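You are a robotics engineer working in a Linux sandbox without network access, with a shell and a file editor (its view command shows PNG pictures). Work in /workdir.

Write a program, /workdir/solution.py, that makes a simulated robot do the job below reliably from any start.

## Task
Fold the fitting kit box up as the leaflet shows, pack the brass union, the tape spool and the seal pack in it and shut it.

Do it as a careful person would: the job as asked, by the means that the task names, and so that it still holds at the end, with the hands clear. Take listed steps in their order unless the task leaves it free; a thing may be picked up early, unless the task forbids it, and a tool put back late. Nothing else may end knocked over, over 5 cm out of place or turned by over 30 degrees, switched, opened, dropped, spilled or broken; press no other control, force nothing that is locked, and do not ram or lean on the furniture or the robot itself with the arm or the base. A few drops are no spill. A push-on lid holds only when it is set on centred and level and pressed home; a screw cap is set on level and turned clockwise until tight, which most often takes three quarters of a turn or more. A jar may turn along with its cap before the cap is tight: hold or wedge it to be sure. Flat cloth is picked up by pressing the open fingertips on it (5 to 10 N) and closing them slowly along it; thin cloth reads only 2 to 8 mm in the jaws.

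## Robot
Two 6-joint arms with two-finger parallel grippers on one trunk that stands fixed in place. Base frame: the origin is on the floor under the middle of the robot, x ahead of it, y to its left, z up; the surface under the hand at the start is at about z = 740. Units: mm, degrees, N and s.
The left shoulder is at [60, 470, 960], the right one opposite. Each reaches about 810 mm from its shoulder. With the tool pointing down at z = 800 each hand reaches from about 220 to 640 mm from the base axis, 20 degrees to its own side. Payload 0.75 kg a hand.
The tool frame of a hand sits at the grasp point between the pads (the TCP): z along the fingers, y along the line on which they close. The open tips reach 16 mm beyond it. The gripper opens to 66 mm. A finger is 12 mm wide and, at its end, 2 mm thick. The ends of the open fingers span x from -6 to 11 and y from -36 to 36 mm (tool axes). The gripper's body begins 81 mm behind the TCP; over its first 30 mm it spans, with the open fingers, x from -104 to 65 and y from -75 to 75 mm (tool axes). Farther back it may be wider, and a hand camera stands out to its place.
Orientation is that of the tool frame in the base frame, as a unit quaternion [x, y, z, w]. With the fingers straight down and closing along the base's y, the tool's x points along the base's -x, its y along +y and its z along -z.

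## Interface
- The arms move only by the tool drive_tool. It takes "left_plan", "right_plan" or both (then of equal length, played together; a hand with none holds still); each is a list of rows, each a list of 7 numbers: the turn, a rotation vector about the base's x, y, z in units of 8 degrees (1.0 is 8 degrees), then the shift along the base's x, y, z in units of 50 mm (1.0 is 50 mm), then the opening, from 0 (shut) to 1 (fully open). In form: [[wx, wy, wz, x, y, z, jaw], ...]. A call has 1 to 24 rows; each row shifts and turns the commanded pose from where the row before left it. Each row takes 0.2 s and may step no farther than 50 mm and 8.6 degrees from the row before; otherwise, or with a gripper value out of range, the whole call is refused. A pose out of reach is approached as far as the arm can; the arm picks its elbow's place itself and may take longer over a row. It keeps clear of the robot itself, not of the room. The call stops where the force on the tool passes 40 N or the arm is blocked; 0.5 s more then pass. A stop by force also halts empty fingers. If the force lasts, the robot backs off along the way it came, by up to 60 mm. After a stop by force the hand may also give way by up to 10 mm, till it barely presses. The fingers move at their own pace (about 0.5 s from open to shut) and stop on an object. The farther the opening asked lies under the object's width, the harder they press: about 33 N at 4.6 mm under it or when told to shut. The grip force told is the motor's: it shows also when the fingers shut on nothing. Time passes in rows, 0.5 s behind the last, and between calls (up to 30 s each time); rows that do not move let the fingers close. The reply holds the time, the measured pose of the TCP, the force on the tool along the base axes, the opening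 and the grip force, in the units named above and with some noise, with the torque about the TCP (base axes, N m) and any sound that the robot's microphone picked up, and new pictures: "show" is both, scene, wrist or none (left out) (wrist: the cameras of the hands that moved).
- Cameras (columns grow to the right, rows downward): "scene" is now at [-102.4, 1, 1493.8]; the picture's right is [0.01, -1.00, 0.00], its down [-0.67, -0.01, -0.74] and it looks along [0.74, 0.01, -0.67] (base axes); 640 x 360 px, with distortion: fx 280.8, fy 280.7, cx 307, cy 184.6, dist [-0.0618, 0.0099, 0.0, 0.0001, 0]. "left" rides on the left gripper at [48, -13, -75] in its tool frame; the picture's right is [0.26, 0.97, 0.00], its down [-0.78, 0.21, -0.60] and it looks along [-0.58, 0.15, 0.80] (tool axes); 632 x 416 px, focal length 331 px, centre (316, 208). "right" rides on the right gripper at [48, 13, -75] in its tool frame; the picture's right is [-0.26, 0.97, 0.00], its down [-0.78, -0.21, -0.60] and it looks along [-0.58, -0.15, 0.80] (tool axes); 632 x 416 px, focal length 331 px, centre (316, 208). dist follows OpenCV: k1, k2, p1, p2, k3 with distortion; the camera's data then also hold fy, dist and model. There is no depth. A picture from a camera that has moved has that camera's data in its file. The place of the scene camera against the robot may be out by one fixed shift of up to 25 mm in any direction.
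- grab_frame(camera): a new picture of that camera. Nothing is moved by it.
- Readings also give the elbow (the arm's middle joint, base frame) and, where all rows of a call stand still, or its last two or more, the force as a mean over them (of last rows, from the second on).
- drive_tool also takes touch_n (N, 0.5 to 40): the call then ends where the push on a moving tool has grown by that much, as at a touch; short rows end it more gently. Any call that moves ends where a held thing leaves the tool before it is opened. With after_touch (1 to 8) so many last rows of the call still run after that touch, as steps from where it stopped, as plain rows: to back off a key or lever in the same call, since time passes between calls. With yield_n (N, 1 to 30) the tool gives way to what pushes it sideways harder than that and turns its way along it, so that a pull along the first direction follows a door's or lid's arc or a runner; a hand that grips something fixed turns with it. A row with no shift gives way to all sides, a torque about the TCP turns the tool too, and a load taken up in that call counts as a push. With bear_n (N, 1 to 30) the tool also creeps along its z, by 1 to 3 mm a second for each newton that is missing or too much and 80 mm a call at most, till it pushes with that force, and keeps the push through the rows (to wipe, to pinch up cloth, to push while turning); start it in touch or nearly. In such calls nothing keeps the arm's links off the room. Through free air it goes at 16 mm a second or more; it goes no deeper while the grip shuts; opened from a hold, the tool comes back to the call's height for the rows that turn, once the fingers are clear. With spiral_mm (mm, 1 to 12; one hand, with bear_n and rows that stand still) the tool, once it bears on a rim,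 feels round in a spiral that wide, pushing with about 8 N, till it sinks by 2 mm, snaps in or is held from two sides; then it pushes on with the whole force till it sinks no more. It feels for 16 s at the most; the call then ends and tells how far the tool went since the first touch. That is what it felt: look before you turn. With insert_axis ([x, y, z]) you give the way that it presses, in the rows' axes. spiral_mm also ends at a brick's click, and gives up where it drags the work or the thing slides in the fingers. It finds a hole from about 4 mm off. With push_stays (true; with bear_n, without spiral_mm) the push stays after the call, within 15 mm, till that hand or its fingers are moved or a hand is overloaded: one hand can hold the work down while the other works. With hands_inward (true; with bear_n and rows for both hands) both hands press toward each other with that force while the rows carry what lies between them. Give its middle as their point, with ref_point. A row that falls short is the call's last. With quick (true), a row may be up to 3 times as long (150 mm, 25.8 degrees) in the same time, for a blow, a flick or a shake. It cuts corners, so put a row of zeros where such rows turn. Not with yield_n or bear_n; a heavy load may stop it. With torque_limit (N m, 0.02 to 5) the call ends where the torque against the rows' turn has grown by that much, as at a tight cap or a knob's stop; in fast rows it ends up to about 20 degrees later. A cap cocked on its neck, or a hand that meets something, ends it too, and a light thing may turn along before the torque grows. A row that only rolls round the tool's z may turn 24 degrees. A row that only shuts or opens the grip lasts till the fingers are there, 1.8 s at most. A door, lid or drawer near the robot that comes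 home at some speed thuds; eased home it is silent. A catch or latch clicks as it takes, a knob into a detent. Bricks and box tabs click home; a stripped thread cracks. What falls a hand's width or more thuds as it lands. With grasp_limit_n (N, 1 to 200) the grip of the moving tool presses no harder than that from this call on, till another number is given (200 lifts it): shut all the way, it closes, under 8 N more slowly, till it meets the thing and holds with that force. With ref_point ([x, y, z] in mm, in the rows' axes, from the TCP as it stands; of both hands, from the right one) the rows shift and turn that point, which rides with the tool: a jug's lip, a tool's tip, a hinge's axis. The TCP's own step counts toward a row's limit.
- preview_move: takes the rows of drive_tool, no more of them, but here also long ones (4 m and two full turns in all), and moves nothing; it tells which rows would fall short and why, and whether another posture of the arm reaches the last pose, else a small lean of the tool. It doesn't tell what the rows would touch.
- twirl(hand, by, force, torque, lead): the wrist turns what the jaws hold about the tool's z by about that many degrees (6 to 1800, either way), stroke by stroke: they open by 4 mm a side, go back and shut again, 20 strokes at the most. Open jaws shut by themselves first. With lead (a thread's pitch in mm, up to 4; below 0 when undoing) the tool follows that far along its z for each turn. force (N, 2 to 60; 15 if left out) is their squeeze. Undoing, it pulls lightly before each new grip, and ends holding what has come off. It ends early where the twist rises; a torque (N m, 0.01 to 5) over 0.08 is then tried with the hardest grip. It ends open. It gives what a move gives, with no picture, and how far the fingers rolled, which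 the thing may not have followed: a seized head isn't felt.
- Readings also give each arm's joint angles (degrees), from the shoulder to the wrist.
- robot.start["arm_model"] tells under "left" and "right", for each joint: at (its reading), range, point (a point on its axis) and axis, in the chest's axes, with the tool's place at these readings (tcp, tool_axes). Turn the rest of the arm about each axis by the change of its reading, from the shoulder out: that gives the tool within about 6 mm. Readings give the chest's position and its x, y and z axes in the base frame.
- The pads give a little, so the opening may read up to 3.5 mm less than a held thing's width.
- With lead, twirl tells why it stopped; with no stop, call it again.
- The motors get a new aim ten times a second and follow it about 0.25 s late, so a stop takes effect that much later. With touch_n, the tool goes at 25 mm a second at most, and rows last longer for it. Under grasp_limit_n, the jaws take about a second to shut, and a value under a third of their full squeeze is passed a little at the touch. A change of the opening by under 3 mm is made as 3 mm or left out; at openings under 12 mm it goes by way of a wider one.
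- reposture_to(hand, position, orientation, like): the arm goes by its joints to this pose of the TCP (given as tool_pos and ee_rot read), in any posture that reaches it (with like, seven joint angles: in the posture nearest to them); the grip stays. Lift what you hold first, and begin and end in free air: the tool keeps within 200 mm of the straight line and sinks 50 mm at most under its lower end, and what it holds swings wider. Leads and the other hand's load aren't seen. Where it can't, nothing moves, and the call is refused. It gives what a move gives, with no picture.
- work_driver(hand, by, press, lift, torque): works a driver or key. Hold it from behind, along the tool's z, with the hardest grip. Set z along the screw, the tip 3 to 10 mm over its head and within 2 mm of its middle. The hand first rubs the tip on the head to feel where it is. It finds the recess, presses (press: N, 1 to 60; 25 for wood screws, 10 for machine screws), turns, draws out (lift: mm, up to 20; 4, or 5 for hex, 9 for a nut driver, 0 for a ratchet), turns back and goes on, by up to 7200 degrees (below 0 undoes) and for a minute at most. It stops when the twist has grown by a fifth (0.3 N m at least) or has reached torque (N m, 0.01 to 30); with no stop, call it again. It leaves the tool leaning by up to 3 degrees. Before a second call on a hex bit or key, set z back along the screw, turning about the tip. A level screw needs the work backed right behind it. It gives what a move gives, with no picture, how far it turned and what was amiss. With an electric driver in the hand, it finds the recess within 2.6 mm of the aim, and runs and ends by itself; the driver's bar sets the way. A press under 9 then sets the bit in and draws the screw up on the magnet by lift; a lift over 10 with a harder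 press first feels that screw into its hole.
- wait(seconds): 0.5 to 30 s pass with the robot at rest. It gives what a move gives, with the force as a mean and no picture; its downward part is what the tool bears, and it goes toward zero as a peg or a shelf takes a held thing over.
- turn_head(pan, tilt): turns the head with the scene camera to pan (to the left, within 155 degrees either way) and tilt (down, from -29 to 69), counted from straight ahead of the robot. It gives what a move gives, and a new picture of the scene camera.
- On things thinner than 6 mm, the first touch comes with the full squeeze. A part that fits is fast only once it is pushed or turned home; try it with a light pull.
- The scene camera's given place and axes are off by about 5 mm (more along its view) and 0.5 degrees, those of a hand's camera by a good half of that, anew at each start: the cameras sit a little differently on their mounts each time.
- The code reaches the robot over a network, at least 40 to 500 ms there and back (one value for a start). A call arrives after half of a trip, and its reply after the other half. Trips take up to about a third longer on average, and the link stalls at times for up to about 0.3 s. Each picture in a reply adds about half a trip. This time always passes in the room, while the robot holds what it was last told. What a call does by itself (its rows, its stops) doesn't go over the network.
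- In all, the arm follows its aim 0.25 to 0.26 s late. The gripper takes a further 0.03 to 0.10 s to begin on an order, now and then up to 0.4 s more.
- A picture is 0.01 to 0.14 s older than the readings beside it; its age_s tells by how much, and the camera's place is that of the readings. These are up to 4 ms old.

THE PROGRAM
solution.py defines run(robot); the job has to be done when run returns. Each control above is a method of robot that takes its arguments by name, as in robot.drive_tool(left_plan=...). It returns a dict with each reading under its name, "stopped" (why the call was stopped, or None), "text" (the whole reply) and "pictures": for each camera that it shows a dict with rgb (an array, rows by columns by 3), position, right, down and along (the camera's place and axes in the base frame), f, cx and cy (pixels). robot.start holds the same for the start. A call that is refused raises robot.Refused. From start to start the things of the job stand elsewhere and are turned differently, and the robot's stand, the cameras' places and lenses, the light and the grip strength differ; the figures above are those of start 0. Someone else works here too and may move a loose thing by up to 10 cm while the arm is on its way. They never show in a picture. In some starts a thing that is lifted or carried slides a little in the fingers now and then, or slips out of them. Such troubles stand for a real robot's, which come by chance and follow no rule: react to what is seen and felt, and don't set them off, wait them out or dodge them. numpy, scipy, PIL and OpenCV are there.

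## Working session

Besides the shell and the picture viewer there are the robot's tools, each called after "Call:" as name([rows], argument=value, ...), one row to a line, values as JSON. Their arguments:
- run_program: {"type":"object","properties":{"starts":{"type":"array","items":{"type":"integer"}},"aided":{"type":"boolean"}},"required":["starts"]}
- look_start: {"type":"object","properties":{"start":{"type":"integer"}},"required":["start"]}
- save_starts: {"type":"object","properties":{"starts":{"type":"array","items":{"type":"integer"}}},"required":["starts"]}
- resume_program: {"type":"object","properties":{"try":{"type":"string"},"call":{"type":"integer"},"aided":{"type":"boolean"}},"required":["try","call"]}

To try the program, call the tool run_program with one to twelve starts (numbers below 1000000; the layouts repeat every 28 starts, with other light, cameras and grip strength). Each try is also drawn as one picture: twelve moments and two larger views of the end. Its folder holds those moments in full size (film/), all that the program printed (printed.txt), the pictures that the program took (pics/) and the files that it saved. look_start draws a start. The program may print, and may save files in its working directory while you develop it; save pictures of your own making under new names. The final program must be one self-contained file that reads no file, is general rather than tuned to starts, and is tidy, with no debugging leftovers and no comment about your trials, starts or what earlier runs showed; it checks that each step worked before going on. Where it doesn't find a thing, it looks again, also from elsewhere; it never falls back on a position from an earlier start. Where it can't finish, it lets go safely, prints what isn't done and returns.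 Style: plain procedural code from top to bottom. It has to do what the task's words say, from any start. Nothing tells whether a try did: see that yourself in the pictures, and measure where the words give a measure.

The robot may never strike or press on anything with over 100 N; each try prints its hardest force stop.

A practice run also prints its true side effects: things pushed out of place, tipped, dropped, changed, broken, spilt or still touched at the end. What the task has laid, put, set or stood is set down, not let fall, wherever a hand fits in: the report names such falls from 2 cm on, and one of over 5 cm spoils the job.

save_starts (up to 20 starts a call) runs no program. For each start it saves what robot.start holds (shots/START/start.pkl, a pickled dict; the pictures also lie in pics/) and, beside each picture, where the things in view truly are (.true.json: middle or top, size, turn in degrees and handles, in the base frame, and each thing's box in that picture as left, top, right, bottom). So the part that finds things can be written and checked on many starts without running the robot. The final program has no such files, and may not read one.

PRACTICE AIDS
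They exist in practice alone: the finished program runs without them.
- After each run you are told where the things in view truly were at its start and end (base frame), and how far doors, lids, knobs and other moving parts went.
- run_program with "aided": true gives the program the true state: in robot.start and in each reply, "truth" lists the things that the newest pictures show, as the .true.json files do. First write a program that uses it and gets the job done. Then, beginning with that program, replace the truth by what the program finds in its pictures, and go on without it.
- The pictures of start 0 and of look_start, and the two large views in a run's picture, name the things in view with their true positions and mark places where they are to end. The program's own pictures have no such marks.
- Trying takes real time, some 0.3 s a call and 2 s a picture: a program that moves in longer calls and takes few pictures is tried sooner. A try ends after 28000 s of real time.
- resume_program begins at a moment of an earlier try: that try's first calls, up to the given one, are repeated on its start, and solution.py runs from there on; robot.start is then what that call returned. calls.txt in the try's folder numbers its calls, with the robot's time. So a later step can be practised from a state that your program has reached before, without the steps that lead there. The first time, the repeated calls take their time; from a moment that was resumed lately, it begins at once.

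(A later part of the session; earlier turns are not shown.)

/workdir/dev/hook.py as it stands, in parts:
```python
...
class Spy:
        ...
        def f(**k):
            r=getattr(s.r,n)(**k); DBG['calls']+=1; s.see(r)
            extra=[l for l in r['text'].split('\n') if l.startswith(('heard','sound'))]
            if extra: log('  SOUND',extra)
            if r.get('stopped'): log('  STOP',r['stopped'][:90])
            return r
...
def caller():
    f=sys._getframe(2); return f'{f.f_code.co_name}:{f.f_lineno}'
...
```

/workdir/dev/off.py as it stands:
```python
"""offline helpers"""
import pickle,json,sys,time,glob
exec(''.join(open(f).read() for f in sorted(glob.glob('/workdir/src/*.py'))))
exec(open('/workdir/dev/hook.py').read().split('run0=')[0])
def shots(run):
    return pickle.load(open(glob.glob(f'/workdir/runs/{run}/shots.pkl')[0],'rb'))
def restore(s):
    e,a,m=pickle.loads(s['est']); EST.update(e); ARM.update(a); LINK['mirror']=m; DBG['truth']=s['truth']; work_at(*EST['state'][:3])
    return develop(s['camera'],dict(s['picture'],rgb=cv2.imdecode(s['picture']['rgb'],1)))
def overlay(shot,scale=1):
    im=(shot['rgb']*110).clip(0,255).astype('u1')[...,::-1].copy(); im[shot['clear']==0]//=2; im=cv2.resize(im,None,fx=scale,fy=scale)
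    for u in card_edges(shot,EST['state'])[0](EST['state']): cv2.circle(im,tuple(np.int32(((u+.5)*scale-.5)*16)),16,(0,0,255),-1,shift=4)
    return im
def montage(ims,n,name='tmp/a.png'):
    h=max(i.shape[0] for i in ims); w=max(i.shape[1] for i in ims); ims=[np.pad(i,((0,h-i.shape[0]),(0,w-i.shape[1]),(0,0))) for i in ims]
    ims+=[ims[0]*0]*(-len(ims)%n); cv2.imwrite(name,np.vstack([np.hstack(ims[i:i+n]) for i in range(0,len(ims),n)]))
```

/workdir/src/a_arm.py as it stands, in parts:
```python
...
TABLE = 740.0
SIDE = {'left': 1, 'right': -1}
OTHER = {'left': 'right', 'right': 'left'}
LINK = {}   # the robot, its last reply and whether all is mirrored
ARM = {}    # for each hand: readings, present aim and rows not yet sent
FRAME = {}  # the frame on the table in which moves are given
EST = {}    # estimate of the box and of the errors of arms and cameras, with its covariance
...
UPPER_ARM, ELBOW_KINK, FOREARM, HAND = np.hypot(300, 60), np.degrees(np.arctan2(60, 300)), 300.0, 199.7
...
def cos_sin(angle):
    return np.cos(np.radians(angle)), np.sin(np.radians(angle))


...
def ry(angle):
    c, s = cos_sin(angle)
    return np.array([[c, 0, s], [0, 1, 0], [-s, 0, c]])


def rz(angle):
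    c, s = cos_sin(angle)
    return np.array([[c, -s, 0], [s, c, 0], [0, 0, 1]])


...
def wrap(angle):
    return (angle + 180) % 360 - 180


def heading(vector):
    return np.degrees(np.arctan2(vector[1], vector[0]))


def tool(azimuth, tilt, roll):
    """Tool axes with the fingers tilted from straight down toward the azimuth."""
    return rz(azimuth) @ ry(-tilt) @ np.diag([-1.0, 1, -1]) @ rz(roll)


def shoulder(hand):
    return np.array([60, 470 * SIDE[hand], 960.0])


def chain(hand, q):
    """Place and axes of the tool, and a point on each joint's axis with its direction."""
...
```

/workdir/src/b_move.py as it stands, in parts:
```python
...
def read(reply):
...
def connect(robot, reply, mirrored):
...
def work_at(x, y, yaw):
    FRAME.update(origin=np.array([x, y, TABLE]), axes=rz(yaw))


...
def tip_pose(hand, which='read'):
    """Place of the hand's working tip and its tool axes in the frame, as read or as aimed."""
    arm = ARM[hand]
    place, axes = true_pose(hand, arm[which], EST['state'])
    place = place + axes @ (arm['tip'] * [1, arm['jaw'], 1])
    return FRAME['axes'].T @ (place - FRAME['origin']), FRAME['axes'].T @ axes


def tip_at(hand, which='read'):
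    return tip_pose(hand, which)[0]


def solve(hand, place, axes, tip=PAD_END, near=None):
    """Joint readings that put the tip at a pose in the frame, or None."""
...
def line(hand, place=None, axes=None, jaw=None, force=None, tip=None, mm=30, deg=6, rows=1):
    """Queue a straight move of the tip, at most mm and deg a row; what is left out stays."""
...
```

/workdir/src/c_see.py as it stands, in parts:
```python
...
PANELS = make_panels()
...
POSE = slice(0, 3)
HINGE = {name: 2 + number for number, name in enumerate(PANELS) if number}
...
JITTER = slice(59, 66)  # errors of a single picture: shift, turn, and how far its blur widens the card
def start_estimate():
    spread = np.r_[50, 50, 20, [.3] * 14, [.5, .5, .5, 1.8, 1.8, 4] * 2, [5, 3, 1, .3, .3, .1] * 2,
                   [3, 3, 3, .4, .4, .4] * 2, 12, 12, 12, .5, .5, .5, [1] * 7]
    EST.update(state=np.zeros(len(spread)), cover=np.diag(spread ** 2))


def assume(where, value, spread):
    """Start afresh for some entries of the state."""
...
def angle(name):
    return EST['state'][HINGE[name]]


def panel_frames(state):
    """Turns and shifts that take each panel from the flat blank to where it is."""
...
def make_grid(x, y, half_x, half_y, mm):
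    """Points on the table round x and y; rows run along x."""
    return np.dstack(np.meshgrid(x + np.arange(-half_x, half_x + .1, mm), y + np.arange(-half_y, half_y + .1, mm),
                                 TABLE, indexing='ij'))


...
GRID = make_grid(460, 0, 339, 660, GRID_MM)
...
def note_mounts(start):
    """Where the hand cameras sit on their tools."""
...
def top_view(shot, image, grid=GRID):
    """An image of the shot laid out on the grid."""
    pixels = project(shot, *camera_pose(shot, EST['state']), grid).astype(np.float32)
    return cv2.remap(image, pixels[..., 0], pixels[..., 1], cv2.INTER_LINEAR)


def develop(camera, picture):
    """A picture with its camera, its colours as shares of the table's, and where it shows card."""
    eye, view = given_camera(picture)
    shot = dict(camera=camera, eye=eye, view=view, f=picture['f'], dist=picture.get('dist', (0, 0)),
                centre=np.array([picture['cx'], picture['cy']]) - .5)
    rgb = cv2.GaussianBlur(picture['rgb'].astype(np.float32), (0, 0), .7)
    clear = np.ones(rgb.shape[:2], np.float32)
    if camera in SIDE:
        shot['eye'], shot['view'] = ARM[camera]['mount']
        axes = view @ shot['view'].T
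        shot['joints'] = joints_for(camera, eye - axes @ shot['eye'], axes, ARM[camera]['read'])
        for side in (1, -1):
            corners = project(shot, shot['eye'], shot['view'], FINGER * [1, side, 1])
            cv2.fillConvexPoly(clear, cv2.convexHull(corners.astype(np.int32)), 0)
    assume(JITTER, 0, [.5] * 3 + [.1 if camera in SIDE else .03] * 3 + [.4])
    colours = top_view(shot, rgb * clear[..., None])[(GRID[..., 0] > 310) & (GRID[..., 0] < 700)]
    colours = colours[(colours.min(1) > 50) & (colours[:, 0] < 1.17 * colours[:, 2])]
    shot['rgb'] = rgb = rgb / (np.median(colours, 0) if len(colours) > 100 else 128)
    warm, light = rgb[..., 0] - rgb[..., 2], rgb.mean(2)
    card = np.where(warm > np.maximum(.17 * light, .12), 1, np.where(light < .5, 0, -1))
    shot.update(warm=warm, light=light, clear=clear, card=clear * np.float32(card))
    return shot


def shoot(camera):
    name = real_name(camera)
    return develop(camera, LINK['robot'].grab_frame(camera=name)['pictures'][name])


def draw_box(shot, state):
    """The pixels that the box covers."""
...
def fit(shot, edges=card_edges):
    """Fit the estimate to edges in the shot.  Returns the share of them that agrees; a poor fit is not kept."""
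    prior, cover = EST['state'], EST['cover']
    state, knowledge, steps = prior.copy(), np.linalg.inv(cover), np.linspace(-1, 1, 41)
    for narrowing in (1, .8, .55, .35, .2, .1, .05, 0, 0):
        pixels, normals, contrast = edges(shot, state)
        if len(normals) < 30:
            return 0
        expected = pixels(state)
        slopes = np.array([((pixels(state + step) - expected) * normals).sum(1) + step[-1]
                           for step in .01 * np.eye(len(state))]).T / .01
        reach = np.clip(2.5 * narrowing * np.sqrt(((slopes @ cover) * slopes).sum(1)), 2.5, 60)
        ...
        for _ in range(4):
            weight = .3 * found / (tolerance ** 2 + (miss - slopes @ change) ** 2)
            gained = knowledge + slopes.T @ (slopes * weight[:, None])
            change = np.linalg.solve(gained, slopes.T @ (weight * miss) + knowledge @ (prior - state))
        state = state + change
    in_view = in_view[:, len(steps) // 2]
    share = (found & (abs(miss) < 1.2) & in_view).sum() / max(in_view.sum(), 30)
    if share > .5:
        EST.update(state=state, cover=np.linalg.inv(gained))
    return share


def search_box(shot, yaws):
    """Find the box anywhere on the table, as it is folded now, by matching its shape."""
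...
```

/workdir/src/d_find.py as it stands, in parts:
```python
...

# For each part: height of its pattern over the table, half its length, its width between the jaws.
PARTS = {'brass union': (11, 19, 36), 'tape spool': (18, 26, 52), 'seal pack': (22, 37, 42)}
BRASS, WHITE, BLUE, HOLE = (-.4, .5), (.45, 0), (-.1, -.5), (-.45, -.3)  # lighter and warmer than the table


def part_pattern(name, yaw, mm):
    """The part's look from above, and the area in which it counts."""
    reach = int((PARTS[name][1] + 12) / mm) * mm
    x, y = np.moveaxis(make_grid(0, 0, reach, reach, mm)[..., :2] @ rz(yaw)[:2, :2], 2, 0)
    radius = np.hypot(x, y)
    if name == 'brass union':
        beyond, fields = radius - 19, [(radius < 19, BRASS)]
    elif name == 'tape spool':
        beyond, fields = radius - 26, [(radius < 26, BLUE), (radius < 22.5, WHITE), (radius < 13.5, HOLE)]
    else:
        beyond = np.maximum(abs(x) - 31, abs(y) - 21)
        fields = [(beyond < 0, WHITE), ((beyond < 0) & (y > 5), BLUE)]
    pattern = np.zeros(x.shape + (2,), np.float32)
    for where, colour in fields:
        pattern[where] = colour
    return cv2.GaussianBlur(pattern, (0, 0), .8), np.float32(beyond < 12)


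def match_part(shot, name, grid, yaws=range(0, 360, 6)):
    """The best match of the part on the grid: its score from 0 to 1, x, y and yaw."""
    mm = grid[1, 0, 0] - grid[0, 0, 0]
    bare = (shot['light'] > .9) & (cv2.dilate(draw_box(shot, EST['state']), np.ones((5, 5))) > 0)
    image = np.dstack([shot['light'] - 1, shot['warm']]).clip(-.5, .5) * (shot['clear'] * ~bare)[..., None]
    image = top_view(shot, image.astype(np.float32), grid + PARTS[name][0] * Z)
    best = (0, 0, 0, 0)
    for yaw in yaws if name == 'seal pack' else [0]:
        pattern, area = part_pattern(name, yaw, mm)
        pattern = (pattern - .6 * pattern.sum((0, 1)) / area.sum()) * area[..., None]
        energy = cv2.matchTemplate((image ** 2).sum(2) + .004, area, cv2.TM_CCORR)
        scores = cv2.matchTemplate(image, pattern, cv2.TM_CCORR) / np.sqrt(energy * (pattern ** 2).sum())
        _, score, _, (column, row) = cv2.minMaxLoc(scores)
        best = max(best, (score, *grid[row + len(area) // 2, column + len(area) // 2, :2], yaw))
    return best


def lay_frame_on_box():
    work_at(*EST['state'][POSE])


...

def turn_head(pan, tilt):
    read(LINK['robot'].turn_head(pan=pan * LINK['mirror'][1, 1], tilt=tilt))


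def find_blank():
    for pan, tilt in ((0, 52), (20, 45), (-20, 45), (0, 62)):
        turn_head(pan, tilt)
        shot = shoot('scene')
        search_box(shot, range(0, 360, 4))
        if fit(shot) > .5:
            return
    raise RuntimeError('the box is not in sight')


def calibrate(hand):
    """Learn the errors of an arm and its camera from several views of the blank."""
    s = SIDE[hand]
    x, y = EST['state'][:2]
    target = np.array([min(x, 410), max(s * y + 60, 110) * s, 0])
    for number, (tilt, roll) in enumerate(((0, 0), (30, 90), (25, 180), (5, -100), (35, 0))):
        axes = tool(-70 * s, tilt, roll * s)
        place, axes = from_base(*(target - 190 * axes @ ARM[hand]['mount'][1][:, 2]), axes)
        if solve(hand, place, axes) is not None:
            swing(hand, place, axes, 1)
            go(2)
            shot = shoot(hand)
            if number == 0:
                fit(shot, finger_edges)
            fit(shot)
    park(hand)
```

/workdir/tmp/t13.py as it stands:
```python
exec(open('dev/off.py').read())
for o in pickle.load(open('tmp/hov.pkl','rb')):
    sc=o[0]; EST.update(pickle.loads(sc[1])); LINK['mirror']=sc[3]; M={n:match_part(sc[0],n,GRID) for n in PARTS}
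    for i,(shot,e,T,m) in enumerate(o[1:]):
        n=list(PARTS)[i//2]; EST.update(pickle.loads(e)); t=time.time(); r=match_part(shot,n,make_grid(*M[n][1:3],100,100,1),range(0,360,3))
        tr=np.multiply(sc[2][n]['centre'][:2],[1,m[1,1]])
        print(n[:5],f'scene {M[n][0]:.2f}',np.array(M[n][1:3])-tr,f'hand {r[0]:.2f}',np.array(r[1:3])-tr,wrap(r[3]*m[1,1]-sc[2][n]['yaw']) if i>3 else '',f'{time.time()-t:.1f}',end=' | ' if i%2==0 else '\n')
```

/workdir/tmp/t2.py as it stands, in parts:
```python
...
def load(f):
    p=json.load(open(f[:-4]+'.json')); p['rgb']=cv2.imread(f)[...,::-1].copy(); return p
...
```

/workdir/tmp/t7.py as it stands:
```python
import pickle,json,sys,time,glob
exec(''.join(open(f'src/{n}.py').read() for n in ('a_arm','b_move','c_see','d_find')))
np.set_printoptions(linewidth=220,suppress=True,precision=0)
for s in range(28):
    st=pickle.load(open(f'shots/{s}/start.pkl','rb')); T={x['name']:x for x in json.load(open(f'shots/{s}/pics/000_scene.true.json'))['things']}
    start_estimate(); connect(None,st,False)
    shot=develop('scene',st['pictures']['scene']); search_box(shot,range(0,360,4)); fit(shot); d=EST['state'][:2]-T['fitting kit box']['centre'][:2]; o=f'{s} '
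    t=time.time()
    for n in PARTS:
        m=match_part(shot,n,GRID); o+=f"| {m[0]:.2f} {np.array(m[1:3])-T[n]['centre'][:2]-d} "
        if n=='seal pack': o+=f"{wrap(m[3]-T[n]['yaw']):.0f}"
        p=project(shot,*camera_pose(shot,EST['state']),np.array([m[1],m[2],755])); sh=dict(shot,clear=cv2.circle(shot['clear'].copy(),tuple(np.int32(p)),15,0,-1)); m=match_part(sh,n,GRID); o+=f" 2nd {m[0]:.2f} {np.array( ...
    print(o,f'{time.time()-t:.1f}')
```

```bash
cd /workdir; python3 - <<'E'
s=open('src/d_find.py').read()
a=s.index('# For each part'); b=s.index('def lay_frame_on_box')
s=s[:a]+'''# For each part: height of its pattern over the table, half its length, its width between the jaws.
PARTS = {'brass union': (9, 19, 38), 'tape spool': (18, 26, 52), 'seal pack': (22, 37, 42)}


def colour_maps(shot):
    tint = shot['warm'] / np.maximum(shot['light'], .45)
    maps = dict(brass=(tint - .7) / .25, blue=(-tint - .12) / .3, white=(shot['light'] - 1.06) / .2 * (abs(tint) < .25))
    return {colour: np.float32(image.clip(0, 1) * shot['clear']) for colour, image in maps.items()}


def part_pattern(name, yaw, mm):
    """Where the part shows which colour from above."""
    reach = int((PARTS[name][1] + 10) / mm) * mm
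    x, y = np.moveaxis(make_grid(0, 0, reach, reach, mm)[..., :2] @ rz(yaw)[:2, :2], 2, 0)
    radius, label = np.hypot(x, y), (abs(x) < 31) & (abs(y) < 21)
    if name == 'brass union':
        return dict(brass=radius < 19)
    if name == 'tape spool':
        return dict(blue=radius < 27, white=(radius < 22.5) & (radius > 13.5))
    return dict(blue=label & (y > 5), white=label & (y <= 5))


def match_part(shot, name, grid):
    """The best match of the part on the grid: its score from 0 to 1, x, y and yaw."""
    mm = grid[1, 0, 0] - grid[0, 0, 0]
    views = {colour: top_view(shot, image, grid + PARTS[name][0] * Z) for colour, image in colour_maps(shot).items()}
    best = (0, 0, 0, 0)
    for yaw in np.arange(0, 360, 3 * mm) if name == 'seal pack' else [0]:
        pattern, scores = part_pattern(name, yaw, mm), 1
        for colour, field in pattern.items():
            energy = cv2.boxFilter(views[colour] ** 2 + .01, -1, field.shape, normalize=False)
            scores = scores * (cv2.filter2D(views[colour], -1, np.float32(field)) / np.sqrt(energy * field.sum())).clip(0)
        _, score, _, (column, row) = cv2.minMaxLoc(scores)
        best = max(best, (score ** (1 / len(pattern)), *grid[row, column, :2], yaw))
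    return best


'''+s[b:]
open('src/d_find.py','w').write(s)
E
sed -i 's/,range(0,360,3))/)/' tmp/t13.py; python3 tmp/t7.py | cut -c1-170; python3 tmp/t13.py
```

```text
0 | 0.33 [-5. -7.]  2nd 0.00 [ 121. -660.]| 0.57 [-3. -6.]  2nd 0.47 [ 556. -294.]| 0.76 [2. 0.] -6 2nd 0.53 [349. 429.] 1.9
1 | 0.68 [-1. -1.]  2nd 0.00 [ 121. -660.]| 0.55 [-5. -4.]  2nd 0.47 [ 385. -267.]| 0.75 [ 1. -0.] -6 2nd 0.56 [277. 483.] 1.7
2 | 0.78 [-2. -2.]  2nd 0.01 [ 493. -102.]| 0.60 [-2. -0.]  2nd 0.47 [ 403. -336.]| 0.81 [1. 1.] -4 2nd 0.52 [316. 414.] 1.8
3 | 0.71 [ 1. -1.]  2nd 0.00 [ 121. -660.]| 0.57 [-3. -1.]  2nd 0.48 [ 448. -351.]| 0.83 [-2.  1.] 1 2nd 0.55 [502. 360.] 1.6
4 | 0.70 [-1. -4.]  2nd 0.03 [ 490. -186.]| 0.58 [-2. -2.]  2nd 0.48 [ 304. -342.]| 0.86 [0. 1.] -1 2nd 0.57 [496. 291.] 1.6
5 | 0.72 [ 1. -4.]  2nd 0.01 [502. -66.]| 0.57 [ 3. -0.]  2nd 0.46 [ 529. -348.]| 0.80 [-4.  2.] -1 2nd 0.54 [343. 360.] 1.8
6 | 0.75 [ 1. -2.]  2nd 0.00 [ 121. -660.]| 0.60 [ 0. -3.]  2nd 0.46 [ 463. -231.]| 0.85 [ 1. -1.] -2 2nd 0.53 [247. 399.] 1.7
7 | 0.68 [-3. -1.]  2nd 0.00 [ 121. -660.]| 0.53 [-5. -4.]  2nd 0.46 [ 289. -231.]| 0.84 [-1.  1.] -4 2nd 0.58 [535. 291.] 1.8
8 | 0.74 [-0. -3.]  2nd 0.00 [ 121. -660.]| 0.57 [-3. -3.]  2nd 0.47 [ 511. -243.]| 0.83 [-0.  2.] 4 2nd 0.53 [442. 447.] 1.7
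9 | 0.72 [1. 0.]  2nd 0.00 [ 121. -660.]| 0.57 [-0. -3.]  2nd 0.46 [ 649. -312.]| 0.76 [-3. -1.] -4 2nd 0.55 [439. 357.] 1.6
10 | 0.64 [ 2. -2.]  2nd 0.00 [ 121. -660.]| 0.53 [-0. -5.]  2nd 0.45 [ 433. -282.]| 0.74 [-0.  2.] -2 2nd 0.54 [415. 396.] 1.5
11 | 0.70 [2. 1.]  2nd 0.00 [ 121. -660.]| 0.60 [ 1. -3.]  2nd 0.45 [ 430. -294.]| 0.84 [-1.  2.] 1 2nd 0.52 [319. 294.] 1.8
12 | 0.70 [-3. -1.]  2nd 0.00 [ 121. -660.]| 0.61 [-3. -2.]  2nd 0.46 [ 493. -363.]| 0.82 [4. 2.] 5 2nd 0.53 [322. 285.] 1.6
13 | 0.77 [-5. -2.]  2nd 0.05 [ 760. -201.]| 0.64 [-2. -1.]  2nd 0.46 [ 343. -351.]| 0.88 [3. 0.] -1 2nd 0.51 [436. 372.] 1.4
14 | 0.74 [-6. -2.]  2nd 0.00 [ 496. -117.]| 0.63 [ 0. -1.]  2nd 0.47 [ 454. -435.]| 0.87 [-5.  0.] 1 2nd 0.51 [475. 273.] 1.4
15 | 0.75 [-2. -5.]  2nd 0.00 [ 121. -660.]| 0.58 [-2. -2.]  2nd 0.48 [ 379. -291.]| 0.85 [-4.  1.] -3 2nd 0.54 [421. 369.] 1.7
16 | 0.63 [-4.  1.]  2nd 0.03 [664.  27.]| 0.58 [-3. -4.]  2nd 0.46 [ 400. -333.]| 0.83 [ 2. -0.] 3 2nd 0.54 [343. 396.] 1.2
17 | 0.65 [-2. -1.]  2nd 0.00 [ 121. -660.]| 0.59 [-4. -3.]  2nd 0.48 [ 466. -342.]| 0.84 [0. 0.] -3 2nd 0.54 [415. 330.] 1.2
18 | 0.70 [-1. -2.]  2nd 0.02 [493. -81.]| 0.58 [-2. -4.]  2nd 0.45 [ 568. -351.]| 0.83 [ 0. -1.] -1 2nd 0.53 [307. 315.] 1.7
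19 | 0.72 [-1. -3.]  2nd 0.00 [250.  30.]| 0.53 [-6. -6.]  2nd 0.48 [ 430. -315.]| 0.80 [2. 2.] -2 2nd 0.58 [382. 378.] 1.8
20 | 0.73 [-1. -4.]  2nd 0.00 [ 121. -660.]| 0.55 [-3. -4.]  2nd 0.44 [ 640. -393.]| 0.75 [ 1. -3.] 0 2nd 0.56 [520. 306.] 1.7
21 | 0.72 [-3. -1.]  2nd 0.02 [382. -57.]| 0.62 [-3. -2.]  2nd 0.47 [ 511. -369.]| 0.85 [2. 2.] 2 2nd 0.53 [331. 285.] 1.6
22 | 0.73 [-4. -2.]  2nd 0.00 [ 121. -660.]| 0.57 [-4. -1.]  2nd 0.47 [ 325. -435.]| 0.78 [1. 2.] 3 2nd 0.54 [448. 315.] 1.2
23 | 0.67 [-1. -2.]  2nd 0.00 [ 121. -660.]| 0.54 [-3. -2.]  2nd 0.46 [ 334. -432.]| 0.78 [-1.  2.] -3 2nd 0.57 [490. 306.] 1.4
24 | 0.69 [0. 3.]  2nd 0.00 [ 121. -660.]| 0.61 [-2. -1.]  2nd 0.47 [ 505. -309.]| 0.83 [-2.  1.] -1 2nd 0.54 [304. 327.] 1.5
25 | 0.71 [0. 1.]  2nd 0.00 [ 121. -660.]| 0.48 [-281. -622.]  2nd 0.00 [ 343. -456.]| 0.83 [-2. -1.] 0 2nd 0.00 [598. 198.] 1.5
26 | 0.61 [ 4. -1.]  2nd 0.02 [ 490. -123.]| 0.55 [-4. -4.]  2nd 0.48 [ 376. -369.]| 0.84 [-2. -1.] -2 2nd 0.57 [391. 405.] 1.6
27 | 0.68 [-4. -2.]  2nd 0.00 [ 121. -660.]| 0.56 [-7. -3.]  2nd 0.49 [ 529. -333.]| 0.85 [2. 2.] 1 2nd 0.57 [568. 306.] 1.4
brass scene 0.75 [-6. -1.] hand 0.78 [-2.  2.]  0.0 | brass scene 0.75 [-6. -1.] hand 0.77 [-2.  2.]  0.0
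tape  scene 0.64 [-3.  0.] hand 0.75 [-3.  2.]  0.0 | tape  scene 0.64 [-3.  0.] hand 0.75 [-4.  3.]  0.0
seal  scene 0.88 [-8.  1.] hand 0.84 [-4.  3.] 1.0 1.5 | seal  scene 0.88 [-8.  1.] hand 0.82 [-4.  3.] 1.0 1.5
brass scene 0.78 [-9.  1.] hand 0.73 [-7.  1.]  0.0 | brass scene 0.78 [-9.  1.] hand 0.75 [-7.  1.]  0.0
tape  scene 0.59 [-9.  0.] hand 0.75 [-9.  2.]  0.0 | tape  scene 0.59 [-9.  0.] hand 0.75 [-9.  2.]  0.0
seal  scene 0.79 [-6.  1.] hand 0.82 [-5.  3.] -1.0 1.5 | seal  scene 0.79 [-6.  1.] hand 0.84 [-5.  2.] -1.0 1.5
brass scene 0.73 [1. 6.] hand 0.75 [0. 3.]  0.0 | brass scene 0.73 [1. 6.] hand 0.76 [1. 3.]  0.0
tape  scene 0.58 [0. 4.] hand 0.75 [0. 2.]  0.0 | tape  scene 0.58 [0. 4.] hand 0.74 [-1.  2.]  0.0
seal  scene 0.83 [-2.  5.] hand 0.84 [-4.  5.] -179.0 1.5 | seal  scene 0.83 [-2.  5.] hand 0.83 [-5.  4.] -179.0 1.5
brass scene 0.66 [-3.  3.] hand 0.62 [-1.  2.]  0.0 | brass scene 0.66 [-3.  3.] hand 0.73 [-1.  3.]  0.0
tape  scene 0.58 [-4.  0.] hand 0.75 [-2.  2.]  0.0 | tape  scene 0.58 [-4.  0.] hand 0.75 [-2.  2.]  0.0
seal  scene 0.76 [2. 5.] hand 0.84 [3. 4.] -1.0 1.4 | seal  scene 0.76 [2. 5.] hand 0.84 [2. 3.] -1.0 1.5
```

```bash
cd /workdir; python3 - <<'E'
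s=open('src/d_find.py').read()
s=s.replace("""        return dict(blue=radius < 27, white=(radius < 22.5) & (radius > 13.5))""","""        ring = (radius > 13.5) & (radius < 22.5)
        return dict(blue=(radius < 30) & ~ring, white=ring, dark=radius < 12)""")
s=s.replace("""    tint = shot['warm'] / np.maximum(shot['light'], .45)
    maps = dict(brass=(tint - .7) / .25, blue=(-tint - .12) / .3, white=(shot['light'] - 1.06) / .2 * (abs(tint) < .25))
""","""    light = shot['light']
    tint = shot['warm'] / np.maximum(light, .45)
    maps = dict(brass=(tint - .7) / .25, blue=(-tint - .12) / .3, white=(light - 1.06) / .2 * (abs(tint) < .25),
                dark=(.8 - light) / .25)
""")
open('src/d_find.py','w').write(s)
E
python3 tmp/t7.py | cut -d'|' -f3 | paste - - - ; python3 tmp/t13.py | grep tape
```

```text
 0.63 [ 0. -3.]  2nd 0.04 [ 532. -258.]	 0.58 [-2. -1.]  2nd 0.04 [ 364. -273.]	 0.66 [ 1. -0.]  2nd 0.12 [ 370. -318.]
 0.62 [ 0. -1.]  2nd 0.04 [ 424. -312.]	 0.58 [ 1. -2.]  2nd 0.25 [ 277. -324.]	 0.60 [ 3. -0.]  2nd 0.07 [ 493. -366.]
 0.62 [0. 0.]  2nd 0.06 [ 442. -243.]	 0.54 [-2. -1.]  2nd 0.29 [ 256. -207.]	 0.62 [-0. -0.]  2nd 0.13 [ 478. -231.]
 0.61 [3. 0.]  2nd 0.20 [ 658. -282.]	 0.59 [-0. -2.]  2nd 0.00 [ 436. -276.]	 0.65 [1. 0.]  2nd 0.03 [ 430. -264.]
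 0.65 [-0. -2.]  2nd 0.00 [ 493. -384.]	 0.65 [-2. -1.]  2nd 0.22 [ 319. -354.]	 0.67 [ 0. -1.]  2nd 0.00 [ 424. -420.]
 0.64 [ 1. -2.]  2nd 0.27 [ 349. -285.]	 0.61 [ 0. -1.]  2nd 0.00 [ 394. -339.]	 0.64 [-1.  0.]  2nd 0.14 [ 433. -321.]
 0.64 [-2. -1.]  2nd 0.08 [ 547. -315.]	 0.55 [-0. -3.]  2nd 0.19 [ 394. -309.]	 0.58 [-3. -1.]  2nd 0.12 [ 640. -348.]
 0.68 [-0. -2.]  2nd 0.14 [ 496. -339.]	 0.62 [-1. -1.]  2nd 0.05 [ 304. -432.]	 0.57 [0. 1.]  2nd 0.00 [ 301. -453.]
 0.65 [-2. -1.]  2nd 0.00 [ 490. -294.]	 0.25 [-308. -616.]  2nd 0.00 [622. 249.]	 0.57 [-1. -1.]  2nd 0.10 [ 376. -348.]
 0.57 [-4. -0.]  2nd 0.07 [ 526. -309.]		
tape  scene 0.67 [-3.  0.] hand 0.82 [-3.  2.]  0.0 | tape  scene 0.67 [-3.  0.] hand 0.79 [-3.  3.]  0.0
tape  scene 0.63 [-6.  3.] hand 0.78 [-8.  2.]  0.0 | tape  scene 0.63 [-6.  3.] hand 0.74 [-8.  2.]  0.0
tape  scene 0.63 [0. 4.] hand 0.77 [0. 2.]  0.0 | tape  scene 0.63 [0. 4.] hand 0.74 [0. 2.]  0.0
tape  scene 0.62 [-1.  0.] hand 0.81 [-1.  2.]  0.0 | tape  scene 0.62 [-1.  0.] hand 0.79 [-1.  2.]  0.0
```

```bash
cd /workdir; python3 - <<'E'
s=open('src/d_find.py').read()
s=s[:s.index('def lay_frame_on_box')].replace('''# For each part: height of its pattern over the table, half its length, its width between the jaws.
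PARTS = {'brass union': (9, 19, 38), 'tape spool': (18, 26, 52), 'seal pack': (22, 37, 42)}
''','''# For each part: height of its pattern, half its length, its width between the jaws, the least score of a match.
PARTS = {'tape spool': (18, 26, 52, .42), 'seal pack': (22, 37, 42, .65), 'brass union': (9, 19, 38, .45)}
HEAD_POSES = ((0, 52), (20, 45), (-20, 45), (0, 62))
''')
s+='''def turn_head(pan, tilt):
    read(LINK['robot'].turn_head(pan=pan * LINK['mirror'][1, 1], tilt=tilt))


def find_blank():
    for pose in HEAD_POSES:
        turn_head(*pose)
        shot = shoot('scene')
        search_box(shot, range(0, 360, 4))
        if fit(shot) > .5:
            return
    raise RuntimeError('the box is not in sight')


def find_part(name):
    """The part's x, y and yaw, as the scene camera shows them."""
    for number, pose in enumerate(HEAD_POSES + HEAD_POSES[:1]):
        if number:
            park()
            turn_head(*pose)
        score, *found = match_part(shoot('scene'), name, GRID[:, abs(GRID[0, :, 1]) < 600])
        if score > PARTS[name][3]:
            return np.array(found)
    raise RuntimeError(f'the {name} is not in sight')


def expect(name, value, spread=4):
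    assume(HINGE[name], value, spread)


def scan_hinge(shots, name):
    """Set a hinge to the angle at which the box best covers the card in the shots."""
    state, scores = EST['state'].copy(), {}
    for value in angle(name) + np.arange(-130, 131, 5):
        if -4 < value < 140:
            state[HINGE[name]] = value
            covered = sum((draw_box(shot, state) * shot['card']).sum() / shot['area'] for shot in shots)
            scores[value] = covered - 3 * abs(value - angle(name))
    expect(name, max(scores, key=scores.get), 5)


def look(*cameras, moved=4, hinges=()):
    """Bring the estimate of the box up to date and lay the working frame on it.  Returns how far it had moved."""
    before = EST['state'][POSE].copy()
    EST['cover'][POSE, POSE] += np.diag([moved, moved, moved / 2]) ** 2
    shots = [shoot(camera) for camera in cameras]
    for name in hinges:
        scan_hinge(shots, name)
    if max([fit(shot) for shot in shots]) <= .5:
        shot = shoot('scene')
        if fit(shot) <= .5:
            search_box(shot, before[2] + np.arange(-44, 45, 4))
            if fit(shot) <= .5:
                raise RuntimeError('the box is not in sight, or not in the shape it should have')
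    work_at(*EST['state'][POSE])
    return np.linalg.norm((EST['state'][POSE] - before) * [1, 1, 2])


def calibrate(hand):
    """Learn the errors of an arm and its camera from several views of the blank."""
    s = SIDE[hand]
    x, y = EST['state'][:2]
    target = np.array([min(x, 410), max(s * y + 60, 110) * s, 0])
    work_at(0, 0, 0)
    for number, (tilt, roll) in enumerate(((0, 0), (5, -100), (30, 90), (25, 165))):
        axes = tool(-70 * s, tilt, roll * s)
        place = target - 190 * axes @ ARM[hand]['mount'][1][:, 2]
        if solve(hand, place, axes) is not None:
            swing(hand, place, axes, 1)
            go(2)
            shot = shoot(hand)
            if number == 0:
                fit(shot, finger_edges)
            fit(shot)
    withdraw(hand)
'''
open('src/d_find.py','w').write(s)
s=open('src/c_see.py').read()
s=s.replace('''    shot.update(warm=warm, light=light, clear=clear, card=clear * np.float32(card))
''','''    area = (shot['f'] / np.linalg.norm(eye - [*EST['state'][:2], TABLE])) ** 2  # pixels for each square mm at the box
    shot.update(warm=warm, light=light, clear=clear, card=clear * np.float32(card), area=area)
''')
s=s.replace('''    assume(JITTER, 0, [.5] * 3 + [.1 if camera in SIDE else .03] * 3 + [.4])
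''','')
s=s.replace('''    prior, cover = EST['state'], EST['cover']
''','''    assume(JITTER, 0, [.5] * 3 + [.1 if shot['camera'] in SIDE else .03] * 3 + [.4])
    prior, cover = EST['state'], EST['cover']
''')
s=s.replace('''        EST.update(state=state, cover=np.linalg.inv(gained))
''','''        state[JITTER] = 0
        EST.update(state=state, cover=np.linalg.inv(gained))
''')
open('src/c_see.py','w').write(s)
s=open('src/b_move.py').read()
s+='''

def rise(hand, height):
    line(hand, force=0 * Z, rows=2)
    place = tip_at(hand, 'aim')
    line(hand, np.r_[place[:2], max(place[2], height)], mm=25)


def from_base(x, y, height):
    return FRAME['axes'].T @ ([x, y, TABLE + height] - FRAME['origin'])


def withdraw(*hands, height=120):
    """Lift hands off their work and take them to its sides."""
    for hand in hands:
        rise(hand, height)
    go()
    for hand in hands:
        (place, axes), goal = tip_pose(hand, 'aim'), from_base(370, 280 * SIDE[hand], max(height, 160))
        foot = from_base(*shoulder(hand))
        swing(hand, goal, rz(heading(goal - foot) - heading(place - foot)) @ axes, 1)
    go()


def park():
    """Take the hands out of the scene camera's view."""
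    for hand in SIDE:
        rise(hand, 160)
        swing(hand, from_base(300, 500 * SIDE[hand], 260), FRAME['axes'].T @ tool(0, 0, 0), 1)
    go()


def lowest_tip(axes, toward=0 * Z):
    """The lowest corner of the shut fingertips, or of the open finger that lies toward a direction."""
    return 8.5 if axes[2, 0] < 0 else -1.5, 33 * np.sign(axes[:, 1] @ toward), 16
'''
open('src/b_move.py','w').write(s)
E
cat > src/e_parts.py <<'E'


# ---------------------------------------------------------------- handling the parts

HOME = np.array([390.0, 0, 180])  # where both hands reach all of the box
SLOTS = ((30, -28), (-32, -28), (30, 36), (-32, 36))


def hand_for(y):
    return 'left' if y > 0 else 'right'


def lean_for(hand, x, y):
    """The direction away from the shoulder, and how far the tool has to lean that way to reach the table there."""
    way = [x, y] - shoulder(hand)[:2]
    return heading(way), np.degrees(np.arcsin(np.clip((np.linalg.norm(way) - 575) / (HAND + 16), 0, .8)))


def grasp_pose(name, x, y, yaw):
    hand = hand_for(y)
    outward, lean = lean_for(hand, x, y)
    roll = (outward - yaw + 90) % 180 - 90 if name == 'seal pack' else 0
    axes = tool(outward, lean, roll)
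    return np.array([x, y, 5 + 25 * abs(axes[2, 1])]), axes


def holds(hand):
    return ARM[hand]['width'] > 12


def pick(name, found):
    """Look at the part from close by, grip it and lift it a little.  Returns the grip's height, or None."""
    hand = hand_for(found[1])
    work_at(0, 0, 0)
    for _ in range(3):
        place, axes = grasp_pose(name, *found)
        swing(hand, place - 60 * axes[:, 2], axes, 1)
        go(2)
        score, *seen = match_part(shoot(hand), name, make_grid(*found[:2], 130, 130, 1))
        if score < PARTS[name][3] or hand_for(seen[1]) != hand:
            return None
        stayed, found = np.linalg.norm(seen[:2] - found[:2]) < 15, np.array(seen)
        if stayed:
            break
    place, axes = grasp_pose(name, *found)
    line(hand, place - 30 * axes[:, 2], axes, mm=15)
    go(1)
    lag = (tip_at(hand, 'aim') - tip_at(hand)) * [1, 1, .5]
    line(hand, place + lag, mm=10)
    go(1)
    line(hand, jaw=0, rows=5)
    go(2, grasp_limit_n=20)
    height = tip_at(hand)[2]
    line(hand, tip_at(hand, 'aim') + 16 * Z, mm=8)
    go(1)
    return height if holds(hand) else None


def put_down(hand, place):
    """Lower the part till it stands, and let go of it.  Returns whether the hand still had it then."""
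    line(hand, place + 12 * Z, mm=12)
    line(hand, place, force=-3 * Z, mm=4)
    go(2)
    had = holds(hand)
    line(hand, jaw=min((ARM[hand]['width'] + 11) / 66, 1), force=0 * Z)
    go(3, grasp_limit_n=200)
    rise(hand, 75)
    go()
    return had


def let_go(hand):
    line(hand, jaw=1, rows=2)
    go(1, grasp_limit_n=200)
    withdraw(hand)


def move_part(name, found, x, y):
    hand, height = hand_for(found[1]), pick(name, found)
    if height is not None:
        line(hand, np.array([x, y, height + 16]), mm=20)
        go(1)
    if holds(hand) and height is not None:
        put_down(hand, np.array([x, y, height]))
    let_go(hand)
E
cat > src/f_fold.py <<'E'


# ---------------------------------------------------------------- folding

PRESS = 18  # with which one hand holds the box down


def hover(poses, **how):
    """Bring hands to poses at the box (place, axes, jaw), looking again till the box is where it was thought to be."""
    for _ in range(3):
        for hand, pose in poses.items():
            swing(hand, *pose)
        go(1)
        if look('scene', *[hand for hand, pose in poses.items() if pose[2] == 1], **how) < 15:
            return


def press_on(hand, place, force=PRESS):
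    """From above, set the shut fingertips on the card and press."""
    line(hand, np.add(place, 10 * Z), tip=lowest_tip(tip_pose(hand, 'aim')[1]), mm=25)
    line(hand, np.array(place), force=-2 * Z, mm=3)
    line(hand, force=-force * Z, rows=3)


def push(hand, place, force, **how):
    """One hand pushes while the other, which holds the box down, braces it."""
    line(hand, None if place is None else np.array(place, float), force=force, **how)
    rows = len(ARM[hand]['rows']) - len(ARM[OTHER[hand]]['rows'])
    line(OTHER[hand], force=force * [-.6, -.6, 0] - PRESS * Z, rows=max(rows, 1))


def is_at(goal, mm=10, degrees=4):
    miss = EST['state'][POSE] - goal
    return np.linalg.norm(miss[:2]) < mm and abs(miss[2]) < degrees


def drag_blank(goal):
    """Slide the blank to a pose with a hand pressed on each of its ends."""
    if is_at(goal):
        return True
    spots = {'left': np.array([0, -115, 3.0]), 'right': np.array([0, 215, 3.0])}
    leaning = {hand: tool(-55 * s, 25, 0) for hand, s in SIDE.items()}
    hover({hand: (spots[hand] + 90 * Z, FRAME['axes'].T @ leaning[hand], 0) for hand in SIDE})
    for hand in SIDE:
        press_on(hand, spots[hand], 14)
    go()
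    for _ in range(4):
        start, spots = EST['state'][POSE].copy(), {hand: tip_at(hand) * [1, 1, 0] + 3 * Z for hand in SIDE}
        count = 2 + int(max(abs(goal - start) / [10, 10, 3]))
        for pose in np.linspace(start, goal, count + 1)[1:]:
            work_at(*pose)
            for hand in SIDE:
                way = (spots[hand] - tip_at(hand, 'aim')) * [1, 1, 0]
                pull = 5.5 * way / (np.linalg.norm(way) + .2)
                line(hand, spots[hand], FRAME['axes'].T @ leaning[hand], force=pull - 14 * Z, mm=99, deg=99)
        for hand in SIDE:
            line(hand, rows=2)
            line(hand, force=-14 * Z, rows=2)
        go()
        EST['state'][POSE] = goal
        look('scene', moved=12)
        for hand in SIDE:
            line(hand, tip_at(hand) * [1, 1, 0] + 3 * Z)
        if is_at(goal, 5, 2):
            break
    withdraw(*SIDE)
    look('scene')
    return is_at(goal)


def lift_edge(hinge, out, length, force, top):
    """Press the left hand's outer finger against the edge of a flat panel and bend the panel up a little by friction."""
    edge = hinge + out * length
    line('left', edge + 7 * out + 10 * Z, tip=lowest_tip(tip_pose('left', 'aim')[1], out), mm=20)
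    line('left', edge + 6 * out, force=-4 * Z, mm=3)
    go(2)
    level = tip_at('left')[2]
    if level < -4:
        return False
    hinge, edge = hinge + level * Z, edge + level * Z
    push('left', edge - out, -5 * out - 2 * Z, mm=4)
    push('left', None, -force * out - Z, rows=3)
    for bend in range(4, top + 30, 4):
        c, s = cos_sin(bend)
        push('left', hinge + length * (c * out + s * Z), -force * out + min(bend, 12) / 4 * Z, mm=20)
        if bend >= top:
            go()
            if tip_at('left')[2] - level > length * cos_sin(top - 2)[1]:
                break
    push('left', tip_at('left') + out * (10 + length * (1 - c)), 0 * Z, rows=2)
    go()
    return True


def fold_side(m):
    """Stand up a side wall; m is 1 for the one near the robot.  Card springs back, so it is bent far over."""
    name, out, holder = ('side', m), m * X, np.array([-50 * m, 35, 3])
    hover({'left': ((140 * m, -20, 80), ry(5 * m) @ tool(90, 20 - 5 * m, 180), 1),
           'right': (holder + 90 * Z, tool(-90, 20, 180), 0)})
    press_on('right', holder)
    go()
    if angle(name) < 10:
        if not lift_edge(np.array([81.5 * m, -20, 0]), out, 51, 14, 28):
            withdraw(*SIDE)
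            return drag_blank(EST['state'][POSE] + [25, 0, 0]) and False
        expect(name, 12, 8)
        look('left', 'scene')
    line('left', np.array([140 * m, -20, 8]), tip=lowest_tip(tip_pose('left', 'aim')[1], out), mm=10)
    line('left', np.array([139 * m, -20, 1]), mm=4)
    push('left', (131 * m, -20, 1), -5 * out, mm=4)
    for bend, force in ((20, 10), (32, 10), (45, 8), (60, 6), (75, 5), (90, 4.5)):
        c, s = cos_sin(bend)
        push('left', (m * (83 + 51 * c), -20, 51 * s - np.interp(bend, [20, 90], [8, 13])), -force * out, mm=6)
    for bend, force in ((105, 4.5), (120, 4.5), (135, 4.5), (150, 12 - m)):
        c, s = cos_sin(bend)
        push('left', (m * (81.5 + 38 * c + 1.5 * s), -20, 1.5 + 38 * s - 1.5 * c), force * (c * Z - s * out), mm=6, rows=3)
    go()
    wait(8)
    push('left', (112 * m, -20, 45), 0 * Z, mm=10)
    line('left', np.array([100 * m, -50, 100]))
    withdraw(*SIDE)
    expect(name, 90)
    look('scene', moved=8, hinges=[name])
    return angle(name) > 78


def fold_ear(m, e):
    """Turn in an ear of a side wall; e is -1 at the front wall and 1 at the back wall."""
    name, hand = ('ear', m, e), 'left' if e < 0 else 'right'
    hinge, holder = np.array([81.5 * m, 78.1 * e, 0]), np.array([0, -110 * e, 3])

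    def grip(bend, roll):
        return hinge + rz(m * e * bend) @ [0, 39 * e, 31], rz(m * e * bend) @ tool(90 * e, 0, roll)

    def in_range(first, roll):
        joints = [solve(hand, *grip(bend, roll)) for bend in np.linspace(first, 154, 9)]
        return all(q is not None and abs(q[5]) < 169 for q in joints) and abs(np.diff(joints, axis=0)).max() < 90

    first, roll = next(((first, roll) for first in range(-25, 30, 5) for roll in (0, 180) if in_range(first, roll)), (0, 0))
    place, axes = grip(max(first, angle(name) - 25), roll)
    hover({hand: (place + 65 * Z, axes, 1), OTHER[hand]: (holder + 110 * Z, tool(-90 * -e, 20, 180), 0)})
    press_on(OTHER[hand], holder)
    line(hand, place, mm=12)
    go()
    line(hand, jaw=0, rows=3)
    go(1)
    if ARM[hand]['width'] > 1:
        for bend in np.linspace(max(first, angle(name) - 25), 154, 22)[1:]:
            line(hand, *grip(bend, roll), deg=8.5)
        go()
        wait(9)
        for bend in np.linspace(154, 90, 8)[1:]:
            line(hand, *grip(bend, roll), force=-2 * m * X - Z, deg=10)
        line(hand, rows=2)
        expect(name, 90)
    line(hand, jaw=.35, force=0 * Z, rows=3)
    withdraw(*SIDE)
    look('scene', moved=8, hinges=[name])
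    return angle(name) > 75
E
cat > tmp/m2.py <<'E'
def main(robot):
    reply = robot.start
    for mirrored in (False, True):
        start_estimate(); connect(robot, reply, mirrored); note_mounts(robot.start)
        park(); find_blank(); reply = LINK['reply']
        if abs(wrap(EST['state'][2] - 180)) <= 90: break
    for h in SIDE: calibrate(h)
    look('scene')
    drag_blank(np.array([np.clip(EST['state'][0],390,455),0,180]))
    for m in (1,-1):
        for i in range(2):
            if fold_side(m): break
        drag_blank(HOME)
    for e in (-1,1):
        for m in (1,-1):
            for i in range(2):
                if fold_ear(m,e): break
            drag_blank(HOME)
E
cat > dev/dry.py <<'E'
"""dry run on an ideal robot: reach, clearance.  dry.py 'python code'"""
exec(open('/workdir/dev/off.py').read())
from scipy.spatial import cKDTree
def boxpts(x,y,z,s=7):
    g=[np.linspace(a,b,max(2,int(abs(b-a)/s)+1)) for a,b in (x,y,z)]; P=np.stack(np.meshgrid(*g,indexing='ij'),-1); m=np.zeros(P.shape[:3],bool)
    m[[0,-1]]=m[:,[0,-1]]=m[:,:,[0,-1]]=True; return P[m]
import functools
@functools.lru_cache(None)
def handpts(side,jaw):
    P=[boxpts((-17,28),(-75,75),(-105,-78)),boxpts((42,68),(-15*side-13,-15*side+13),(-98,-72)),boxpts((-38,16),(-18,18),(-145,-105)),boxpts((-106,-36),(-27,27),(-150,-95)),boxpts((-30,30),(-35,35),(-225,-145))]
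    for z in np.arange(16,-78,-5.):
        x=[np.interp(-z,[-16,50,78],v) for v in ([-1.5,-19,-17],[8.5,33,28])]; y=[np.interp(-z,[-16,50,78],v) for v in ([0,3,3],[1.5,23,23])]
        F=boxpts(x,y,(z,z),5)+[0,33*jaw,0]; P+=[F,F*[1,-1,1]]
    return np.vstack(P)
def panelpts():
    P=[]
    for (_,_,_,o),A,t in zip(PANELS.values(),*panel_frames(EST['state'])):
        o=np.float32(o); g=np.mgrid[o[:,0].min():o[:,0].max()+1:6,o[:,1].min():o[:,1].max()+1:6].reshape(2,-1).T
        g=np.array([p for p in g if cv2.pointPolygonTest(o,tuple(map(float,p)),True)>-.5]); P.append(np.c_[g,np.full(len(g),1.5)]@A.T+t)
    return np.vstack(P)
D=dict(hist={'left':[],'right':[]},cur={},swing=False,low=[],rows=0,fast=False,width=2,reach={},quiet=False)
add_row0,swing0=add_row,swing
def add_row(h,q,jaw,f): add_row0(h,q,jaw,f); D['hist'][h].append((q,jaw,D['swing']))
def swing(*a,**k):
    D['swing']=True
    try: swing0(*a,**k)
    finally: D['swing']=False
def go(settle=0,**k):
    who=caller(); hist,cur=D['hist'],D['cur']; best=low=plat=box=q4=999; reach=0; q1=-99; n=max(map(len,hist.values())); D['rows']+=n+settle+3; far=0
    for h in ARM: cur.setdefault(h,(ARM[h]['aim'],1,0))
    tree=None
    for i in range(n):
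        P={}
        for h in ARM:
            mv=i<len(hist[h])
            if mv: cur[h]=hist[h][i]
            q,j,sw=cur[h]; p,M,J,_=chain(h,q); reach=max(reach,np.linalg.norm(J[4]-J[0])); q1=max(q1,q[1]); q4=min(q4,abs(q[4]))
            if D['fast']: continue
            H=handpts(SIDE[h],round(j,1)); P[h]=H@M.T+p; low=min(low,P[h][H[:,2]<-40,2].min()-740); D['low'].append(P[h][P[h][:,2]<772][::7])
            plat=min(plat,np.linalg.norm(np.maximum(P[h][:,[0,2]]-[180,835],0),axis=1).min()); far=max(far,(P[h][:,0]-(P[h][:,2]-740)*.25).max())
            if sw and mv: tree=tree or cKDTree(panelpts()); box=min(box,tree.query(P[h],distance_upper_bound=40)[0].min())
            P[h]=np.vstack([P[h]]+[J[4]+(J[2]-J[4])*t+d for t in np.linspace(0,1,15) for d in np.vstack([np.eye(3),-np.eye(3)])*28])
        if P: best=min(best,cKDTree(P['left']).query(P['right'],distance_upper_bound=60)[0].min())
    for h in hist: hist[h].clear(); a=ARM[h]; a.update(read=a['aim'],rows=[],width=66*a['jaw'] if a['jaw']>.05 else D['width'])
    w=[f'{k} {v:.0f}' for k,v,bad in (('hands',best,best<25),('low',low,low<10),('platform',plat,plat<15),('reach',reach,reach>592),('q1',q1,q1>66),('q4',q4,q4<12),('box',box,box<15),('far',far,far>560)) if bad]
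    if w and not D['quiet']: print('  ',who,*w)
    return 'heard: click, click'
def wait(t): D['rows']+=5*t
def look(*a,**k): work_at(*EST['state'][POSE]); return 0
def begin(pose,**ang):
    st=pickle.load(open('/workdir/shots/13/start.pkl','rb')); start_estimate(); connect(None,st,False); note_mounts(st); D['cur'].clear(); EST['state'][:3]=pose
    for h in SIDE: D['hist'][h].clear()
    q=D['quiet']; D['quiet']=True; park(); look(); withdraw(*SIDE); D['quiet']=q
def folded(stage):
    for n in HINGE:
        k=n if isinstance(n,str) else n[0]; order=dict(side=1,ear=2,front=3,top=3,inner=3,back=4,wing=5,flap=6,lid=9)[k]
        expect(n,dict(back=38,flap=62,wing=94).get(k,90) if order<=stage else 0)
def step(f,*a):
    r=D['rows']; print(f.__name__,a); x=f(*a); print(f'   -> {x} {(D["rows"]-r)/5:.0f}s')
if __name__=='__main__': exec(sys.argv[1])
E
time python3 dev/dry.py "
begin((434,18,192)); step(drag_blank,np.array([455,0,180.])); step(fold_side,1); step(drag_blank,HOME); step(fold_side,-1)
for e in (-1,1):
  for m in (1,-1): step(fold_ear,m,e)
"
```

```text
drag_blank (array([455.,   0., 180.]),)
   -> True 11s
fold_side (1,)
   fold_side:931 hands 20
   withdraw:310 hands 25
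   -> True 35s
drag_blank (array([390.,   0., 180.]),)
   drag_blank:873 q4 11
   withdraw:310 q4 11
   -> True 15s
fold_side (-1,)Traceback (most recent call last):
  File "/workdir/dev/dry.py", line 60, in <module>
    if __name__=='__main__': exec(sys.argv[1])
                             ~~~~^^^^^^^^^^^^^
  File "<string>", line 2, in <module>
  File "/workdir/dev/dry.py", line 59, in step
    r=D['rows']; print(f.__name__,a); x=f(*a); print(f'   -> {x} {(D["rows"]-r)/5:.0f}s')
                                        ~^^^^
  File "<string>", line 912, in fold_side
  File "<string>", line 826, in hover
  File "/workdir/dev/dry.py", line 26, in swing
    try: swing0(*a,**k)
         ~~~~~~^^^^^^^^
  File "<string>", line 238, in swing
RuntimeError: the left hand cannot reach its work

real	0m2.466s
user	0m2.252s
sys	0m0.138s
```

```bash
cd /workdir; python3 - <<'E'
s=open('src/f_fold.py').read()
s=s.replace("""    leaning = {hand: tool(-55 * s, 25, 0) for hand, s in SIDE.items()}
""","""    leaning = {}
    for hand in SIDE:
        outward, lean = lean_for(hand, *(FRAME['origin'] + FRAME['axes'] @ spots[hand])[:2])
        leaning[hand] = tool(outward, lean + 8, 0)
""")
s=s.replace("""    hover({'left': ((140 * m, -20, 80), ry(5 * m) @ tool(90, 20 - 5 * m, 180), 1),
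""","""    hover({'left': ((107 * m, -20, 80), ry(5 * m) @ tool(90, 20 - 5 * m, 180), 1),
""")
s=s.replace("tool(-90 * -e, 20, 180)","tool(90 * e, 20, 180)")
open('src/f_fold.py','w').write(s)
E
python3 dev/dry.py "
begin((434,18,192)); step(drag_blank,np.array([455,0,180.])); step(fold_side,1); step(drag_blank,HOME); step(fold_side,-1)
for e in (-1,1):
  for m in (1,-1): step(fold_ear,m,e)
"
```

```text
drag_blank (array([455.,   0., 180.]),)
   -> True 11s
fold_side (1,)
   fold_side:934 hands 20
   withdraw:310 hands 25
   -> True 34s
drag_blank (array([390.,   0., 180.]),)
   -> True 14s
fold_side (-1,)
   fold_side:934 hands 16
   withdraw:310 hands 17
   -> True 34s
fold_ear (1, -1)
   -> True 26s
fold_ear (-1, -1)
   -> True 33s
fold_ear (1, 1)
   -> True 27s
fold_ear (-1, 1)
   -> True 33s
```

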